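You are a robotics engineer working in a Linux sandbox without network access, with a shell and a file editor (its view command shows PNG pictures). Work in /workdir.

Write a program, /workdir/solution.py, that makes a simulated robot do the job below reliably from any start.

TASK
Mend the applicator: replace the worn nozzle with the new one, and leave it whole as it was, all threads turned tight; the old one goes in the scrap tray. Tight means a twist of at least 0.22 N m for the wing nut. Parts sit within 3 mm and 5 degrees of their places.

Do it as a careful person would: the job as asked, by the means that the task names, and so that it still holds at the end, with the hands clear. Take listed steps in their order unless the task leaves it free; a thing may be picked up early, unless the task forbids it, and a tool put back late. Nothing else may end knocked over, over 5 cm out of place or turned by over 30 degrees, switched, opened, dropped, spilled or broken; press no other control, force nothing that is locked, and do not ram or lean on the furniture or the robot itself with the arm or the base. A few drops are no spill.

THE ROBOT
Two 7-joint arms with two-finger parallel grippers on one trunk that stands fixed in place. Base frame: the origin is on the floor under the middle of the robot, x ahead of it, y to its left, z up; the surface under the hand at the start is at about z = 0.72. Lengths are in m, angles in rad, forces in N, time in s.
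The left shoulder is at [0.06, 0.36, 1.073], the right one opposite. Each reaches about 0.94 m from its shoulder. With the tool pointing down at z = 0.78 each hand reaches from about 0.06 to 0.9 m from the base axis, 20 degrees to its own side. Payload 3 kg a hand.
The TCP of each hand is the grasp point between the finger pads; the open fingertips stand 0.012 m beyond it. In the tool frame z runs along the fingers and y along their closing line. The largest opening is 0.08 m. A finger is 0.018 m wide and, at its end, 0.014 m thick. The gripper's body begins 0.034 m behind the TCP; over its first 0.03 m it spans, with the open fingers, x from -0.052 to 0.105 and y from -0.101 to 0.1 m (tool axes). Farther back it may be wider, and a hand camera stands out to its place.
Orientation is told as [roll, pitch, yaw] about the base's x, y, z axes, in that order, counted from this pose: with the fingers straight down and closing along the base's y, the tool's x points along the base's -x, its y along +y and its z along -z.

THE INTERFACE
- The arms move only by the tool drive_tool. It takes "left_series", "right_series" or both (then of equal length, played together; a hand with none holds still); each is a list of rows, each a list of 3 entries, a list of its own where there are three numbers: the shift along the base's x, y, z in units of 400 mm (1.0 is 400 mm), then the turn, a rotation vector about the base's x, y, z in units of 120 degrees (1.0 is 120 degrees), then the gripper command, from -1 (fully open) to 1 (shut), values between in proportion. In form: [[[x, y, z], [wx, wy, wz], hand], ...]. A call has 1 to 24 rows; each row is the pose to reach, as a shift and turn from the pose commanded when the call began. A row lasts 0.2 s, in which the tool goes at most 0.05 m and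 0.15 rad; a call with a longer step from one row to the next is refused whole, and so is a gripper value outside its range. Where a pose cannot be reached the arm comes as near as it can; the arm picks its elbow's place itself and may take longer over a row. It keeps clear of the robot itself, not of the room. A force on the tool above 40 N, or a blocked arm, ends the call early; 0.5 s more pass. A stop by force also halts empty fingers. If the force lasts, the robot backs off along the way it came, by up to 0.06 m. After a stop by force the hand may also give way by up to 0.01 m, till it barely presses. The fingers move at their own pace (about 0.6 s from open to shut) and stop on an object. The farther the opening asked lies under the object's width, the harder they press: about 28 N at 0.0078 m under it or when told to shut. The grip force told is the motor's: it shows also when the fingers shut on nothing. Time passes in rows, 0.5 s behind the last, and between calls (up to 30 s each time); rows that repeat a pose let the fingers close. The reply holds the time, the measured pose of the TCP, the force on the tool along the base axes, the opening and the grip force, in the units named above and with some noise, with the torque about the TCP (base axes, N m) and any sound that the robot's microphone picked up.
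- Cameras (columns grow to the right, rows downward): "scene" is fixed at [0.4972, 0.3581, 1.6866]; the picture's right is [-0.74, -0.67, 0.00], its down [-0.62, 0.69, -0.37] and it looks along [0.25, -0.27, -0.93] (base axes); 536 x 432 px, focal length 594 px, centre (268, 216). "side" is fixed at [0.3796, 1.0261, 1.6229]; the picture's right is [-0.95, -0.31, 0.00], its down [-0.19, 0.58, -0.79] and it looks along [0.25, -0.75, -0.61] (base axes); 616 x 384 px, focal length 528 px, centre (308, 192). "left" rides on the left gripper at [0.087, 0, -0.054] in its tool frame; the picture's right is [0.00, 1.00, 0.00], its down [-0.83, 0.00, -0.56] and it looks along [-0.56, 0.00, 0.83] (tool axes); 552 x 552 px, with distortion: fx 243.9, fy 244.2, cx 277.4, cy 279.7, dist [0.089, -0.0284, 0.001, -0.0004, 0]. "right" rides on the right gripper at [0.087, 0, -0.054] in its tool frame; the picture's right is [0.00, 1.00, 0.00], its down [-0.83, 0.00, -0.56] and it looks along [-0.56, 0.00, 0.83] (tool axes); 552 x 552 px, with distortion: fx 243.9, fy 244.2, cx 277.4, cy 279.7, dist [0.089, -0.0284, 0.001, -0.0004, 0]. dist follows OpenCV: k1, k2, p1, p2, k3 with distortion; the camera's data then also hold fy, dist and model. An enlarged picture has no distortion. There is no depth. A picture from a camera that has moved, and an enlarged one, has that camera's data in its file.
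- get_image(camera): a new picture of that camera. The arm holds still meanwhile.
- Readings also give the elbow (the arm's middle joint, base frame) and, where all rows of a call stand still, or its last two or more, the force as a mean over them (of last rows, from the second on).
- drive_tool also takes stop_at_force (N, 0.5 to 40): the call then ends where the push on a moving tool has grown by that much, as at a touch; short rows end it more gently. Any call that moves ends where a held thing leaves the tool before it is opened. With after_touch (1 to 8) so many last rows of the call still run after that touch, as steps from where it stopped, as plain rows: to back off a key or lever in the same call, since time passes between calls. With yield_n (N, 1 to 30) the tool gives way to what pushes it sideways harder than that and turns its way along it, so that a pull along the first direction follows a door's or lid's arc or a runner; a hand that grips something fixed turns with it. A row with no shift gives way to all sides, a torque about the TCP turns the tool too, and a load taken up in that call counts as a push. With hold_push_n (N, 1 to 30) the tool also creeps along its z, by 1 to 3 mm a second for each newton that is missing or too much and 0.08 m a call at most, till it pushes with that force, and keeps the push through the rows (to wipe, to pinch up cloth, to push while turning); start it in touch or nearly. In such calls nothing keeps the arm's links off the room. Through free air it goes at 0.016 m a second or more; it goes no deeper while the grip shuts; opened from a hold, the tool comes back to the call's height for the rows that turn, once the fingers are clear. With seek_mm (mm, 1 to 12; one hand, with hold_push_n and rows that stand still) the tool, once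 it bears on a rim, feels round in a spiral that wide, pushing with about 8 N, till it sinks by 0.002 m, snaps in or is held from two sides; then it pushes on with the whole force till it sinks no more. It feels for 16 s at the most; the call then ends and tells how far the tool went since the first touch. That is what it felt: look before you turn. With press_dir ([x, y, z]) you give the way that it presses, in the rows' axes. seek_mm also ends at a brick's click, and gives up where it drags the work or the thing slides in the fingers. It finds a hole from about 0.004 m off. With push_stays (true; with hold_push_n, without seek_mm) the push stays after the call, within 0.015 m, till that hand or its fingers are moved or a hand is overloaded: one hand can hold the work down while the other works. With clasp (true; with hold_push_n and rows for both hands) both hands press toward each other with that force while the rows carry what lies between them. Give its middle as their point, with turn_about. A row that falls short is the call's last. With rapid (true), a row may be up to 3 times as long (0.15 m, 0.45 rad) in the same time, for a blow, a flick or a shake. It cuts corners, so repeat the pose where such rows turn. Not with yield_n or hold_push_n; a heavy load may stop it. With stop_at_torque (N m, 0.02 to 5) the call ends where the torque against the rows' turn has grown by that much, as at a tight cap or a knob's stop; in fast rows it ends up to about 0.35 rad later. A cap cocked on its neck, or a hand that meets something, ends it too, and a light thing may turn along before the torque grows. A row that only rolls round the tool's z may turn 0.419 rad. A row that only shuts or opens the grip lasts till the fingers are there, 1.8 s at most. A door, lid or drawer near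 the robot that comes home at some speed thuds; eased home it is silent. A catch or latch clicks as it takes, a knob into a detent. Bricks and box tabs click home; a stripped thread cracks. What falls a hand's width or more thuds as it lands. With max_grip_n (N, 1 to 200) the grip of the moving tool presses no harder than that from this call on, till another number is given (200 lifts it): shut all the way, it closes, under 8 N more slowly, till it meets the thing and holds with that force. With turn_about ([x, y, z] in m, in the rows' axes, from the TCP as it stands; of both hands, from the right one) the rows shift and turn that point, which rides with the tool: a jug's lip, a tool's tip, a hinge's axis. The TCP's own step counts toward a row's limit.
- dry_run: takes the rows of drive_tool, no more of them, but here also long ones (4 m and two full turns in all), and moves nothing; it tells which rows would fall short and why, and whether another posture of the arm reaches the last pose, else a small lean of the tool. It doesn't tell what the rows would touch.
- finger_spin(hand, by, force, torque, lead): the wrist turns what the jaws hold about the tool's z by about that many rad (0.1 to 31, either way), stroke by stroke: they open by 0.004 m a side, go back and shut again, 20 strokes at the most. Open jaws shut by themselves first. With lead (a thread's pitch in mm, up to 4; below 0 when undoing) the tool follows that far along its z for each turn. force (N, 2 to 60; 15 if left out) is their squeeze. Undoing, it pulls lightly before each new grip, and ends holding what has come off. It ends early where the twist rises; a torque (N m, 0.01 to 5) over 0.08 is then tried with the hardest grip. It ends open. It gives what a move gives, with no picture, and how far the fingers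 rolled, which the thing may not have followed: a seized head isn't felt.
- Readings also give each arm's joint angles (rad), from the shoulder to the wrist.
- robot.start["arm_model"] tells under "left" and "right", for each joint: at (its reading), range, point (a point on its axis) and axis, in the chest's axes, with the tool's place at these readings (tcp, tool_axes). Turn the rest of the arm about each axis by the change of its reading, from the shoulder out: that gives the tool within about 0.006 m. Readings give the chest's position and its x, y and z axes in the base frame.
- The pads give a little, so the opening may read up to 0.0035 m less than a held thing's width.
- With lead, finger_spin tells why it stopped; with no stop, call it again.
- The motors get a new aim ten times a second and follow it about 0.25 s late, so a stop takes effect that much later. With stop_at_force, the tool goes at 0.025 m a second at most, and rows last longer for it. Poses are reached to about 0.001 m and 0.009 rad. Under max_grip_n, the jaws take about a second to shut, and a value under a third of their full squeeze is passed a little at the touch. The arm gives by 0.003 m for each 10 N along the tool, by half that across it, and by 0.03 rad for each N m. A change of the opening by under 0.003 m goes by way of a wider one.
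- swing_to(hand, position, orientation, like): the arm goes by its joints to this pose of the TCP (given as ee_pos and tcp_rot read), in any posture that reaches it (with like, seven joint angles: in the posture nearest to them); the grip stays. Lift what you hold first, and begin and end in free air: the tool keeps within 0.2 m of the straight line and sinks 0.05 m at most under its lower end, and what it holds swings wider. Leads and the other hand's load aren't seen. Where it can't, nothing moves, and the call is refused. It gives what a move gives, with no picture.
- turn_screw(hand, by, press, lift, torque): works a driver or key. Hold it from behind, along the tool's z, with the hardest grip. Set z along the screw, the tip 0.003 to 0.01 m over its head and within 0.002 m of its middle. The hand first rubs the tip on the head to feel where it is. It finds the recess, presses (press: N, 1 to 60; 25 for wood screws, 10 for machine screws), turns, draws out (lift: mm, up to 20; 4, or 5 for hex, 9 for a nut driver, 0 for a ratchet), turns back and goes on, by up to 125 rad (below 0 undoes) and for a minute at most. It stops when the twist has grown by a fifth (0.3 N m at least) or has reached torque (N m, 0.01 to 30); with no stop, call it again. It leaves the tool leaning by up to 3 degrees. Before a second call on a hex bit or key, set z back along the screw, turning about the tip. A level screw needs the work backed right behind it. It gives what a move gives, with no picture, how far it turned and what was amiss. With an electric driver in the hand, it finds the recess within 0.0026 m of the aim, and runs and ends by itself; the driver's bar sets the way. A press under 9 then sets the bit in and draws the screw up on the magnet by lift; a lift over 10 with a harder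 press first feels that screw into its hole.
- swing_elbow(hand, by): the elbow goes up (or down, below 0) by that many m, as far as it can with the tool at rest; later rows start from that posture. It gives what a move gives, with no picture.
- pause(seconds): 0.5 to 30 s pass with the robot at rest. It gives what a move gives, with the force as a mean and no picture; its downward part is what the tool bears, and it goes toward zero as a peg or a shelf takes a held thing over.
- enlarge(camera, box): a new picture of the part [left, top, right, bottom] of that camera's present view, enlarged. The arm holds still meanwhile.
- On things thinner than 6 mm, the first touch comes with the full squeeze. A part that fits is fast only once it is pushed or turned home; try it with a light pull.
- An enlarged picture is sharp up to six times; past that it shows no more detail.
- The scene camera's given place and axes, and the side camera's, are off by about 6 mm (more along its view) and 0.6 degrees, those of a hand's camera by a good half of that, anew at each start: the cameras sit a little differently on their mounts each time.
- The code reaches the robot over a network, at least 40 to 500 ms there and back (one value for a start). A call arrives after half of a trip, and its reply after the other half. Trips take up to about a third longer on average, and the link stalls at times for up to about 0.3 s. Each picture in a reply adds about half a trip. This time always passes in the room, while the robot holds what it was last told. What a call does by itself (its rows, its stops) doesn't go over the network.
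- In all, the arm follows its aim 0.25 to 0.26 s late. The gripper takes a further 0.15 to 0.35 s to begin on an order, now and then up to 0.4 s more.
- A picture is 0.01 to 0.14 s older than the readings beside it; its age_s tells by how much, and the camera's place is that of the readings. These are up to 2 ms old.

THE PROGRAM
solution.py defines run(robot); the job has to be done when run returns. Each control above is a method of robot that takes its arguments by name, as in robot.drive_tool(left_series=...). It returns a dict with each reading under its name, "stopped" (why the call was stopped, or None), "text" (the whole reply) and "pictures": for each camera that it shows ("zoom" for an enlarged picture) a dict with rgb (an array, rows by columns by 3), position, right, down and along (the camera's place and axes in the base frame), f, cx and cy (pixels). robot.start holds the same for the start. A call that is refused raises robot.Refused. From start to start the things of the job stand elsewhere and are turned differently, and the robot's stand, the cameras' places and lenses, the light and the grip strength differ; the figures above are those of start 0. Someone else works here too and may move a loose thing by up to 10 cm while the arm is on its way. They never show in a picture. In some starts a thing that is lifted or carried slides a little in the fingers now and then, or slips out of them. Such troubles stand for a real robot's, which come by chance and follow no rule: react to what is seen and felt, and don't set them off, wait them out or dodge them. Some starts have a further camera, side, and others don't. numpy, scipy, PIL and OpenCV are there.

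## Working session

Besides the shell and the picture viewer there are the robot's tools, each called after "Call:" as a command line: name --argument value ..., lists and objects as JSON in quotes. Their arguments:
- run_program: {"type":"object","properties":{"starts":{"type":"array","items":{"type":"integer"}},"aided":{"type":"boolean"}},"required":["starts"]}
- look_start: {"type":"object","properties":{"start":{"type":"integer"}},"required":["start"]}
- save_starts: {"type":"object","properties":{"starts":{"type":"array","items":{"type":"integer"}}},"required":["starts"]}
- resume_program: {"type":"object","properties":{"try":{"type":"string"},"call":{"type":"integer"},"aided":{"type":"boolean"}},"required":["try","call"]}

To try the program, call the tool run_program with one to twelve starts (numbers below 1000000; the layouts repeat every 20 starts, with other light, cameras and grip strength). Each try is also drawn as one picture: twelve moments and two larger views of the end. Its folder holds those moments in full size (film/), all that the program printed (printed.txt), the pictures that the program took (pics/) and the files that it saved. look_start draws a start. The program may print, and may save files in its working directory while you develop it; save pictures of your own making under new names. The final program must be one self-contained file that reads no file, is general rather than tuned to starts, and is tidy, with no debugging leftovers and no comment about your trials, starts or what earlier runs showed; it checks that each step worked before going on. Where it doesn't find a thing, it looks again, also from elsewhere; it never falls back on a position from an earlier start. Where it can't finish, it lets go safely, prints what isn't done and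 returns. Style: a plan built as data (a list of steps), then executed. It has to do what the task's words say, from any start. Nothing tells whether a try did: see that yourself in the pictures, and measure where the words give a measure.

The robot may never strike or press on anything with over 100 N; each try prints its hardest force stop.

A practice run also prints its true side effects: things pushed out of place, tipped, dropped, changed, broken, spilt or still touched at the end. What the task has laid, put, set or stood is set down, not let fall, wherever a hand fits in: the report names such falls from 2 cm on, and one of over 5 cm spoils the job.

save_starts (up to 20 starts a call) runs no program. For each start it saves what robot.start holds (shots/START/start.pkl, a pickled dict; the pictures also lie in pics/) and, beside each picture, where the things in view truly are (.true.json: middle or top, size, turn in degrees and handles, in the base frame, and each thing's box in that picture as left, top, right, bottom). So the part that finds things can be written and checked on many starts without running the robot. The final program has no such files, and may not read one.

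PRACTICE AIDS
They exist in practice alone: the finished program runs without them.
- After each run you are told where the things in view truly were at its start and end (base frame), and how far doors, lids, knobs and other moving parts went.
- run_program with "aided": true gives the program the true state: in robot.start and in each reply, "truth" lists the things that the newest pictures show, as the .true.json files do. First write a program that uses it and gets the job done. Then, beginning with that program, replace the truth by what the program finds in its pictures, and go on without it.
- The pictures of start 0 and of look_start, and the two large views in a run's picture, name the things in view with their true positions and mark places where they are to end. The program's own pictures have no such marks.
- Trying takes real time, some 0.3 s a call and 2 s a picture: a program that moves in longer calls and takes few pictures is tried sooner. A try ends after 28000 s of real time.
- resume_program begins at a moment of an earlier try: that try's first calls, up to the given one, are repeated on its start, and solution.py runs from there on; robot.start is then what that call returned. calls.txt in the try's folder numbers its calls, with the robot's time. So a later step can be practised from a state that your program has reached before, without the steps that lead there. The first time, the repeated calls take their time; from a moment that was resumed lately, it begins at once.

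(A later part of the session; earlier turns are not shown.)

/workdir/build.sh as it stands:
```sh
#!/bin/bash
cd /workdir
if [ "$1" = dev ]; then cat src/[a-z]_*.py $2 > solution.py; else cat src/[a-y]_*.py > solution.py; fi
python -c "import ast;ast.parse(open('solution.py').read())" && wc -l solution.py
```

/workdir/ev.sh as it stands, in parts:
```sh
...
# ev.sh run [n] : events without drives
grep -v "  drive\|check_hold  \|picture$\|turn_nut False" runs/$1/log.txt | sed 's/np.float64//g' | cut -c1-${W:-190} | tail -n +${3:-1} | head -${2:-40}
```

```bash
cd /workdir && uptime && echo "## 230" && head -42 runs/048_start230/log.txt | cut -c1-230; for s in 221 233; do echo "## $s"; grep -v "  drive\|check_hold  \|picture$\|turn_nut\|sightings\|see_wings" runs/048_start$s/log.txt | sed 's/np.float64//g' | awk -v pat="$([ $s = 221 ] && echo 'INJECT' || echo '===== fit the new')" '$0~pat{p=1} p' | cut -c1-175 | head -34; done
```

```text
 17:48:08 up  5:48,  0 users,  load average: 0.01, 0.03, 0.08
## 230
[0 0s] ===== move the right arm out of the way
[1 3s]   drive 0  [0.5654, 0.3864, 1.0999] [0.0, 0.0, 0.0] F [0.1, -0.3, 0.0] T -0.05 w 0.0798 [[-0.1, -0.1, 0.1, 2.2, 0.0, 1.1, -0.1]]
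[1 3s] ===== survey the bench
[2 5s]   drive 5  [0.5841, 0.3163, 1.0123] [0.0, 0.0, 0.0] F [0.0, 0.3, -0.8] T 0.0 w 0.0798 [[-0.0, 0.0, 0.1, 2.2, 0.0, 0.9, 0.1]]
[3 6s]   drive 1  [0.584, 0.3165, 1.0124] [0.0, 0.0, 0.0] F [-0.1, -0.2, 0.7] T 0.02 w 0.0798 [[-0.0, 0.0, 0.1, 2.2, 0.0, 0.9, 0.1]]
[4 9s]   drive 9 {'stop_at_force': 15} [0.5799, 0.3199, 1.0492] [0.0, 0.0, 0.0] F [0.1, 0.4, 0.1] T 0.02 w 0.0798 [[-0.0, -0.1, 0.1, 2.2, 0.0, 1.0, 0.1]]
[5 10s]   drive 1  [0.58, 0.3199, 1.0491] [0.0, 0.0, 0.0] F [0.5, 0.1, 0.0] T -0.01 w 0.0798 [[-0.0, -0.1, 0.1, 2.2, 0.0, 1.0, 0.1]]
[6 12s]   drive 9 {'stop_at_force': 15} [0.5791, 0.3208, 1.0902] [0.0, 0.0, 0.0] F [0.7, 0.3, 0.0] T -0.01 w 0.0798 [[-0.0, -0.1, 0.1, 2.1, 0.0, 1.1, 0.1]]
[6 12s] check_hold     
[7 14s]   drive 4  [0.5787, 0.3192, 1.0113] [0.0, 0.0, 0.0] F [0.0, 0.0, 0.2] T 0.03 w 0.0798 [[-0.0, -0.0, 0.1, 2.2, 0.0, 0.9, 0.1]]
[8 14s] picture
[9 17s]   drive 7  [0.5788, 0.1196, 1.0125] [0.0, 0.0, 0.0] F [-0.1, -0.3, -0.3] T 0.01 w 0.0798 [[0.2, 0.1, 0.3, 2.1, -0.0, 1.0, 0.5]]
[10 17s] picture
[11 19s]   drive 7  [0.5795, -0.078, 1.0072] [0.0, 0.0, 0.0] F [0.0, -0.3, 0.2] T -0.01 w 0.0798 [[0.4, 0.5, 0.3, 1.6, -0.2, 1.1, 0.8]]
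[12 19s] picture
[13 24s]   drive 14  [0.6914, 0.0049, 0.9874] [0.0, 0.003, -1.569] F [0.4, -0.2, -0.5] T 0.0 w 0.0798 [[0.1, 0.7, 0.5, 1.4, -0.4, 1.2, -0.9]]
[14 24s] picture
[15 27s]   drive 9  [0.7309, 0.2522, 0.9865] [0.0, 0.0, -1.571] F [0.3, -0.5, 0.3] T 0.01 w 0.0798 [[-0.3, 0.5, 0.5, 1.6, -0.3, 1.1, -1.2]]
[16 27s] picture
[17 29s]   drive 5  [0.7267, 0.2033, 0.883] [0.0, 0.002, -1.571] F [0.2, 0.4, -0.2] T 0.0 w 0.0798 [[-0.2, 0.7, 0.5, 1.6, -0.4, 0.9, -1.1]]
[18 29s] picture
[19 32s]   drive 10  [0.7307, 0.2047, 0.8835] [0.002, -0.004, -0.503] F [0.2, -0.3, -0.6] T -0.04 w 0.0798 [[0.0, 0.7, 0.3, 1.6, -0.2, 0.9, -0.2]]
[20 32s] picture
[21 36s]   drive 10  [0.7301, 0.2042, 0.8837] [-0.004, -0.002, 0.501] F [0.3, -0.3, -0.1] T -0.02 w 0.0798 [[0.1, 0.6, 0.1, 1.6, -0.1, 0.9, 0.8]]
[22 36s] picture
[23 39s]   drive 9  [0.7305, 0.2038, 0.8823] [0.002, 0.004, 1.398] F [0.9, 0.3, 0.1] T 0.0 w 0.0798 [[0.3, 0.6, -0.1, 1.6, 0.1, 0.9, 1.6]]
[24 39s] picture
[25 42s]   drive 2  [0.7355, 0.201, 0.8716] [0.002, 0.004, 1.397] F [-0.4, 1.4, -0.5] T 0.01 w 0.0 [[0.3, 0.7, -0.1, 1.6, 0.1, 0.9, 1.6]]
[26 46s]   drive 14 {'stop_at_force': 4} [0.7361, 0.201, 0.8462] [0.002, 0.004, 1.397] F [-1.0, 0.4, -0.2] T 0.02 w 0.0 [[0.3, 0.7, -0.1, 1.6, 0.1, 0.8, 1.6], "stopped in row 14 (left hand): the force on the tool changed by as muc
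[27 47s]   drive 1  [0.7284, 0.2038, 0.884] [0.0, -0.005, 1.405] F [0.2, -0.6, 0.4] T 0.01 w 0.0 [[0.3, 0.6, -0.1, 1.6, 0.1, 0.9, 1.6]]
[28 48s]   drive 5  [0.7299, 0.2048, 0.9912] [-0.003, -0.005, 1.407] F [-0.4, 0.9, -0.6] T 0.0 w 0.0796 [[0.3, 0.5, -0.1, 1.6, 0.0, 1.1, 1.6]]
[29 48s] picture
[30 51s]   drive 8  [0.6948, 0.0016, 0.9902] [0.004, 0.002, 1.202] F [-1.0, 0.7, 0.5] T 0.04 w 0.0796 [[0.5, 0.6, 0.0, 1.3, -0.0, 1.2, 1.7]]
[31 51s] picture
[31 51s] see_wings  left nut at [0.7351 0.2572 0.8129] yaw 90.0 lean 0.0 | err [ 0.1  1.2 -0. ] true yaw -90.0 tilt 0   
[31 51s] see_wings  right nut at [0.7351 0.1452 0.8129] yaw 90.0 lean 0.0 | err [ 0.1  1.2 -0. ] true yaw -90.0 tilt 0   
[31 51s] confirm True clamp plate at [0.7351 0.2011 0.7942] yaw -90.0 lean 0.0 | err [0.1 1.1 0.2] true yaw -90.0 tilt 0 agree 0.95  
[31 51s] sightings new nozzle 0.8s [(0.95, [0.77, 0.324, 0.751], 0), (0.43, [0.756, 0.307, 0.751], 0), (0.28, [0.864, 0.504, 0.751], 0)]
[31 51s] sightings scrap tray 0.7s [(0.93, [0.753, -0.094, 0.735], 0), (0.85, [0.751, -0.102, 0.735], 0), (0.0, [0.762, 0.347, 0.735], 0), (0.0, [0.625, 0.363, 0.735], 0)]
[31 51s] ===== find room for the parts
[31 51s] best_move clamp plate 0.0s cost 5.7/2.4 w 0.052 [0.735 0.201 0.802] [-90.0, 0.0, 0.0] -> [0.62  0.08  0.734] [-90.0, 0.0, 0.0] tilt 0
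[31 51s] ===== unscrew the left nut and put it aside
## 221
[73 183s] INJECT DROP left nut 7 18
[74 187s] MOVED new nozzle [0.671 0.253 0.75 ] -> [0.667 0.259 0.752] 92.0 36
[93 230s] examine False left nut at [0.6464 0.2777 0.8117] yaw 35.5 lean 0.1 | err [-88.6  83.7  -1.3] true yaw -90.0 tilt 0   
[110 283s] examine True left nut at [0.7194 0.3328 0.7279] yaw 42.1 lean 65.3 | err [ 1.4 -7.2 -5.1] true yaw 17.0 tilt 149   
[110 283s] search  left nut at [0.7194 0.3328 0.7279] yaw 42.1 lean 65.3 | err [ 1.4 -7.2 -5.1] true yaw 17.0 tilt 149   
[119 304s] refine_map True left nut at [0.7194 0.3328 0.7279] yaw 42.1 lean 65.3 | err [ 1.4 -7.2 -5.1] true yaw 17.0 tilt 149   
[119 304s] refine_map False left nut at [0.7194 0.3328 0.7279] yaw 42.1 lean 65.3 | err [ 1.4 -7.2 -5.1] true yaw 17.0 tilt 149   
[119 304s] best_move left nut 0.3s cost 27.4/18.6 w 0.038 [0.718 0.338 0.738] [-77.0, -12.0, -0.0] -> [0.587 0.257 0.745] [-135.0, 41.0, 0.0] tilt 13
[119 304s] best_move left nut 0.1s cost 24.0/14.4 w 0.000 [0.721 0.344 0.753] [-45.0, -24.0, 0.0] -> [0.666 0.344 0.753] [-45.0, -24.0, 0.0] tilt 65
[119 304s] drag_clear False left nut at [0.7194 0.3328 0.7279] yaw 42.1 lean 65.3 | err [ 1.4 -7.2 -5.1] true yaw 17.0 tilt 149   
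[122 312s] confirm False left nut at [0.7194 0.3328 0.7279] yaw 42.1 lean 65.3 | err [ 1.4 -7.2 -5.1] true yaw 17.0 tilt 149 agree 0.68  
[139 366s] examine True left nut at [0.7176 0.3331 0.7292] yaw -21.0 lean 90.0 | err [-0.4 -6.9 -3.8] true yaw 17.0 tilt 149   
[139 366s] search  left nut at [0.7176 0.3331 0.7292] yaw -21.0 lean 90.0 | err [-0.4 -6.9 -3.8] true yaw 17.0 tilt 149   
[139 366s] refine_map False left nut at [0.7176 0.3331 0.7292] yaw -21.0 lean 90.0 | err [-0.4 -6.9 -3.8] true yaw 17.0 tilt 149   
[139 366s] best_move left nut 1.1s cost 39.6/21.6 w 0.037 [0.723 0.331 0.734] [-21.0, 0.0, 0.0] -> [0.574 0.256 0.742] [-45.0, 0.0, 0.0] tilt 90
[139 366s] best_move left nut 0.1s cost 28.6/19.8 w 0.000 [0.72  0.341 0.751] [-23.0, -24.0, 0.0] -> [0.665 0.341 0.751] [-23.0, -24.0, 0.0] tilt 90
[139 366s] drag_clear False left nut at [0.7176 0.3331 0.7292] yaw -21.0 lean 90.0 | err [-0.4 -6.9 -3.8] true yaw 17.0 tilt 149   
[139 366s] take TROUBLE the left nut lies where the hand cannot get at it
[157 425s] examine True left nut at [0.7198 0.3336 0.7292] yaw 114.8 lean 90.0 | err [ 1.8 -6.4 -3.8] true yaw 17.0 tilt 149   
[157 425s] search  left nut at [0.7198 0.3336 0.7292] yaw 114.8 lean 90.0 | err [ 1.8 -6.4 -3.8] true yaw 17.0 tilt 149   
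[157 425s] refine_map False left nut at [0.7198 0.3336 0.7292] yaw 114.8 lean 90.0 | err [ 1.8 -6.4 -3.8] true yaw 17.0 tilt 149   
[157 425s] best_move left nut 0.6s cost 32.2/22.2 w 0.037 [0.717 0.339 0.737] [-65.0, -34.0, 0.0] -> [0.57  0.286 0.742] [90.0, 43.0, -0.0] tilt 13
[157 425s] best_move left nut 0.2s cost 30.9/22.0 w 0.000 [0.719 0.332 0.75 ] [-23.0, -24.0, -0.0] -> [0.664 0.332 0.75 ] [-23.0, -24.0, -0.0] tilt 90
[157 425s] drag_clear False left nut at [0.7198 0.3336 0.7292] yaw 114.8 lean 90.0 | err [ 1.8 -6.4 -3.8] true yaw 17.0 tilt 149   
[157 425s] take TROUBLE the left nut lies where the hand cannot get at it
[175 481s] examine True left nut at [0.7175 0.3333 0.7292] yaw -22.2 lean 90.0 | err [-0.5 -6.7 -3.8] true yaw 17.0 tilt 149   
[175 481s] search  left nut at [0.7175 0.3333 0.7292] yaw -22.2 lean 90.0 | err [-0.5 -6.7 -3.8] true yaw 17.0 tilt 149   
[175 481s] refine_map False left nut at [0.7175 0.3333 0.7292] yaw -22.2 lean 90.0 | err [-0.5 -6.7 -3.8] true yaw 17.0 tilt 149   
[175 481s] best_move left nut 1.1s cost 39.9/21.6 w 0.038 [0.723 0.331 0.734] [-22.0, 0.0, 0.0] -> [0.574 0.256 0.742] [-45.0, 0.0, 0.0] tilt 90
[175 481s] best_move left nut 0.1s cost 27.0/13.8 w 0.000 [0.71  0.342 0.75 ] [68.0, 44.0, 0.0] -> [0.661 0.365 0.75 ] [68.0, 44.0, 0.0] tilt 90
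[175 481s] drag_clear False left nut at [0.7175 0.3333 0.7292] yaw -22.2 lean 90.0 | err [-0.5 -6.7 -3.8] true yaw 17.0 tilt 149   
[175 481s] take TROUBLE the left nut lies where the hand cannot get at it
[193 540s] examine True left nut at [0.7195 0.3323 0.7292] yaw 106.1 lean 90.0 | err [ 1.5 -7.7 -3.8] true yaw 17.0 tilt 149   
[193 540s] search  left nut at [0.7195 0.3323 0.7292] yaw 106.1 lean 90.0 | err [ 1.5 -7.7 -3.8] true yaw 17.0 tilt 149   
## 233
[337 783s] ===== fit the new nozzle
[337 783s] best_move new nozzle 0.2s cost 2.2/1.7 w 0.032 [0.864 0.159 0.754] [-163.0, 22.0, 0.0] -> [0.736 0.15  0.807] [-60.0, 22.0, 0.0] tilt 0
[340 790s] confirm True new nozzle at [0.8634 0.1589 0.7505] yaw 3.2 lean 0.0 | err [ 0.4 -0.1  0.5] true yaw -174.0 tilt 0 agree 0.97  
[345 799s] take  new nozzle at [0.863  0.1583 0.7803] yaw 2.0 lean 0.2 | err [-0.   0.3  0.3] true yaw -174.0 tilt 0  inhand [ 13.   -0.  -31.5] 
[345 799s] best_move new nozzle 0.0s cost 0.4/0.0 w 0.031 [0.863 0.158 0.784] [-163.0, 22.0, 0.0] -> [0.736 0.15  0.807] [-60.0, 22.0, 0.0] tilt 0
[346 801s] INJECT DROP new nozzle 3 16
[366 846s] examine True new nozzle at [0.9055 0.0838 0.7393] yaw 18.8 lean 107.5 | err [ 0.5 -0.2  0.3] true yaw 147.0 tilt 108   
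[366 846s] search  new nozzle at [0.9055 0.0838 0.7393] yaw 18.8 lean 107.5 | err [ 0.5 -0.2  0.3] true yaw 147.0 tilt 108   
[375 866s] refine_map True new nozzle at [0.9055 0.0838 0.7393] yaw 18.8 lean 107.5 | err [ 0.5 -0.2  0.3] true yaw 147.0 tilt 108   
[375 866s] refine_map False new nozzle at [0.9055 0.0838 0.7393] yaw 18.8 lean 107.5 | err [ 0.5 -0.2  0.3] true yaw 147.0 tilt 108   
[375 866s] best_move new nozzle 1.2s cost 113.3/100.0 w 0.029 [0.909 0.085 0.745] [24.0, 52.0, 0.0] -> [0.644 0.04  0.755] [-0.0, -43.0, 0.0] tilt 13
[375 866s] best_move new nozzle 0.1s cost 9.0/1.2 w 0.000 [0.892 0.08  0.781] [-203.0, 44.0, -0.0] -> [0.865 0.093 0.781] [-203.0, 44.0, -0.0] tilt 107
[379 890s] MOVED new nozzle [0.906 0.082 0.739] -> [0.901 0.088 0.739] 170.0 108
[380 891s] drag_clear True new nozzle at [0.8784 0.0968 0.7393] yaw 18.8 lean 107.5 | err [-22.6   8.8   0.3] true yaw 170.0 tilt 108   
[397 929s] examine True new nozzle at [0.902  0.0874 0.7393] yaw 18.8 lean 107.5 | err [ 1.  -0.6  0.3] true yaw 170.0 tilt 108   
[397 929s] search  new nozzle at [0.902  0.0874 0.7393] yaw 18.8 lean 107.5 | err [ 1.  -0.6  0.3] true yaw 170.0 tilt 108   
[397 929s] refine_map False new nozzle at [0.902  0.0874 0.7393] yaw 18.8 lean 107.5 | err [ 1.  -0.6  0.3] true yaw 170.0 tilt 108   
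[397 929s] best_move new nozzle 1.4s cost 113.3/100.0 w 0.029 [0.905 0.089 0.745] [24.0, 52.0, 0.0] -> [0.644 0.04  0.755] [0.0, -43.0, 0.0] tilt 13
[397 929s] best_move new nozzle 0.1s cost 10.3/1.2 w 0.000 [0.888 0.073 0.781] [-180.0, 44.0, 0.0] -> [0.858 0.073 0.781] [-180.0, 44.0, 0.0] tilt 107
[400 949s] MOVED new nozzle [0.9   0.087 0.739] -> [0.884 0.088 0.749] 17.0 79
[401 950s] MOVED new nozzle [0.884 0.088 0.749] -> [0.886 0.079 0.739] 152.0 108
[401 950s] drag_clear True new nozzle at [0.872  0.0874 0.7393] yaw 18.8 lean 107.5 | err [-14.    8.4   0.3] true yaw 152.0 tilt 108   
[418 988s] examine True new nozzle at [0.8874 0.0788 0.7393] yaw 23.6 lean 107.5 | err [ 1.4 -0.2  0.3] true yaw 152.0 tilt 108   
[418 988s] search  new nozzle at [0.8874 0.0788 0.7393] yaw 23.6 lean 107.5 | err [ 1.4 -0.2  0.3] true yaw 152.0 tilt 108   
[418 988s] refine_map False new nozzle at [0.8874 0.0788 0.7393] yaw 23.6 lean 107.5 | err [ 1.4 -0.2  0.3] true yaw 152.0 tilt 108   
[418 988s] best_move new nozzle 0.2s cost 78.3/30.8 w 0.055 [0.888 0.073 0.745] [-196.0, 44.0, 0.0] -> [0.565 0.402 0.753] [45.0, 44.0, 0.0] tilt 107
[418 988s] best_move new nozzle 0.1s cost 10.5/1.3 w 0.000 [0.875 0.072 0.781] [-158.0, 44.0, 0.0] -> [0.856 0.096 0.781] [-158.0, 44.0, 0.0] tilt 107
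[421 1006s] MOVED new nozzle [0.887 0.077 0.739] -> [0.877 0.088 0.739] -150.0 107
[422 1008s] MOVED new nozzle [0.877 0.088 0.739] -> [0.88  0.083 0.739] 169.0 108
[422 1008s] drag_clear True new nozzle at [0.8687 0.1022 0.7393] yaw 23.6 lean 107.5 | err [-11.3  19.2   0.3] true yaw 169.0 tilt 108   
[439 1045s] examine True new nozzle at [0.8806 0.0824 0.7393] yaw 31.7 lean 107.5 | err [ 0.6 -0.6  0.3] true yaw 169.0 tilt 108   
[439 1045s] search  new nozzle at [0.8806 0.0824 0.7393] yaw 31.7 lean 107.5 | err [ 0.6 -0.6  0.3] true yaw 169.0 tilt 108   
[439 1045s] refine_map False new nozzle at [0.8806 0.0824 0.7393] yaw 31.7 lean 107.5 | err [ 0.6 -0.6  0.3] true yaw 169.0 tilt 108   
[439 1045s] best_move new nozzle 0.2s cost 60.3/19.7 w 0.055 [0.882 0.077 0.745] [-187.0, 35.0, 0.0] -> [ 0.575 -0.182  0.753] [-135.0, 35.0, -0.0] tilt 107
```

```bash
cd /workdir && for s in 110 230; do echo "## $s"; grep -v "  drive\|check_hold  \|picture$\|turn_nut\|sightings\|see_wings" runs/048_start$s/log.txt | awk '/===== fit the new/{p=1} p' | cut -c1-165 | head -7; done; ./build.sh && awk 'length>120' solution.py; cp solution.py fallback_v6.py; grep -c "Spy\|truth\|pickle" solution.py
```

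```text
## 110
[295 667s] ===== fit the new nozzle
[295 667s] best_move new nozzle 0.2s cost 13.4/13.1 w 0.032 [0.77  0.322 0.754] [30.0, -15.0, 0.0] -> [0.735 0.2   0.807] [-45.0, -15.0, 0.0] tilt 0
[304 686s] refine_map True new nozzle at [0.7697 0.3219 0.7507] yaw 0.1 lean 0.0 | err [-0.3 -0.1  0.7] true yaw -6.0 tilt 0   
[304 686s] best_move new nozzle 0.2s cost 5.1/4.9 w 0.032 [0.77  0.322 0.754] [30.0, -7.0, 0.0] -> [0.735 0.2   0.807] [-45.0, -7.0, 0.0] tilt 0
[306 691s] confirm True new nozzle at [0.7693 0.3215 0.7507] yaw -2.8 lean 0.0 | err [-0.7 -0.5  0.7] true yaw -6.0 tilt 0 agree 0.97  
[311 700s] take  new nozzle at [0.7683 0.3219 0.7814] yaw 0.3 lean 0.2 | err [-0.7 -0.1  0.4] true yaw -6.0 tilt 0  inhand [ -4.4  -0.  -33.6] 
[311 700s] best_move new nozzle 0.0s cost 0.2/0.0 w 0.031 [0.768 0.322 0.785] [30.0, -8.0, -0.0] -> [0.735 0.2   0.807] [-45.0, -7.0, -0.0] tilt 0
## 230
[255 626s] ===== fit the new nozzle
[255 626s] best_move new nozzle 0.2s cost 2.9/2.7 w 0.032 [0.77  0.324 0.754] [21.0, -8.0, -0.0] -> [0.735 0.201 0.807] [-45.0, -7.0, 0.0] tilt 0
[257 631s] confirm True new nozzle at [0.7694 0.3233 0.7507] yaw 6.7 lean 0.0 | err [-0.6  1.3  0.7] true yaw -6.0 tilt 0 agree 0.97  
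[262 641s] take  new nozzle at [0.7694 0.3241 0.7799] yaw 6.2 lean 0.0 | err [ 0.4  0.1 -0.1] true yaw -6.0 tilt 0  inhand [ -4.5   0.  -34. ] 
[262 641s] best_move new nozzle 0.0s cost 0.2/0.0 w 0.031 [0.769 0.324 0.784] [21.0, -8.0, -0.0] -> [0.735 0.201 0.807] [-45.0, -7.0, 0.0] tilt 0
[263 643s] INJECT DROP new nozzle 1 12
[282 688s] examine True new nozzle at [0.7689 0.3186 0.7507] yaw -8.7 lean 0.0 | err [-0.1  0.6  0.7] true yaw -10.0 tilt 0   
1865 solution.py
0
```

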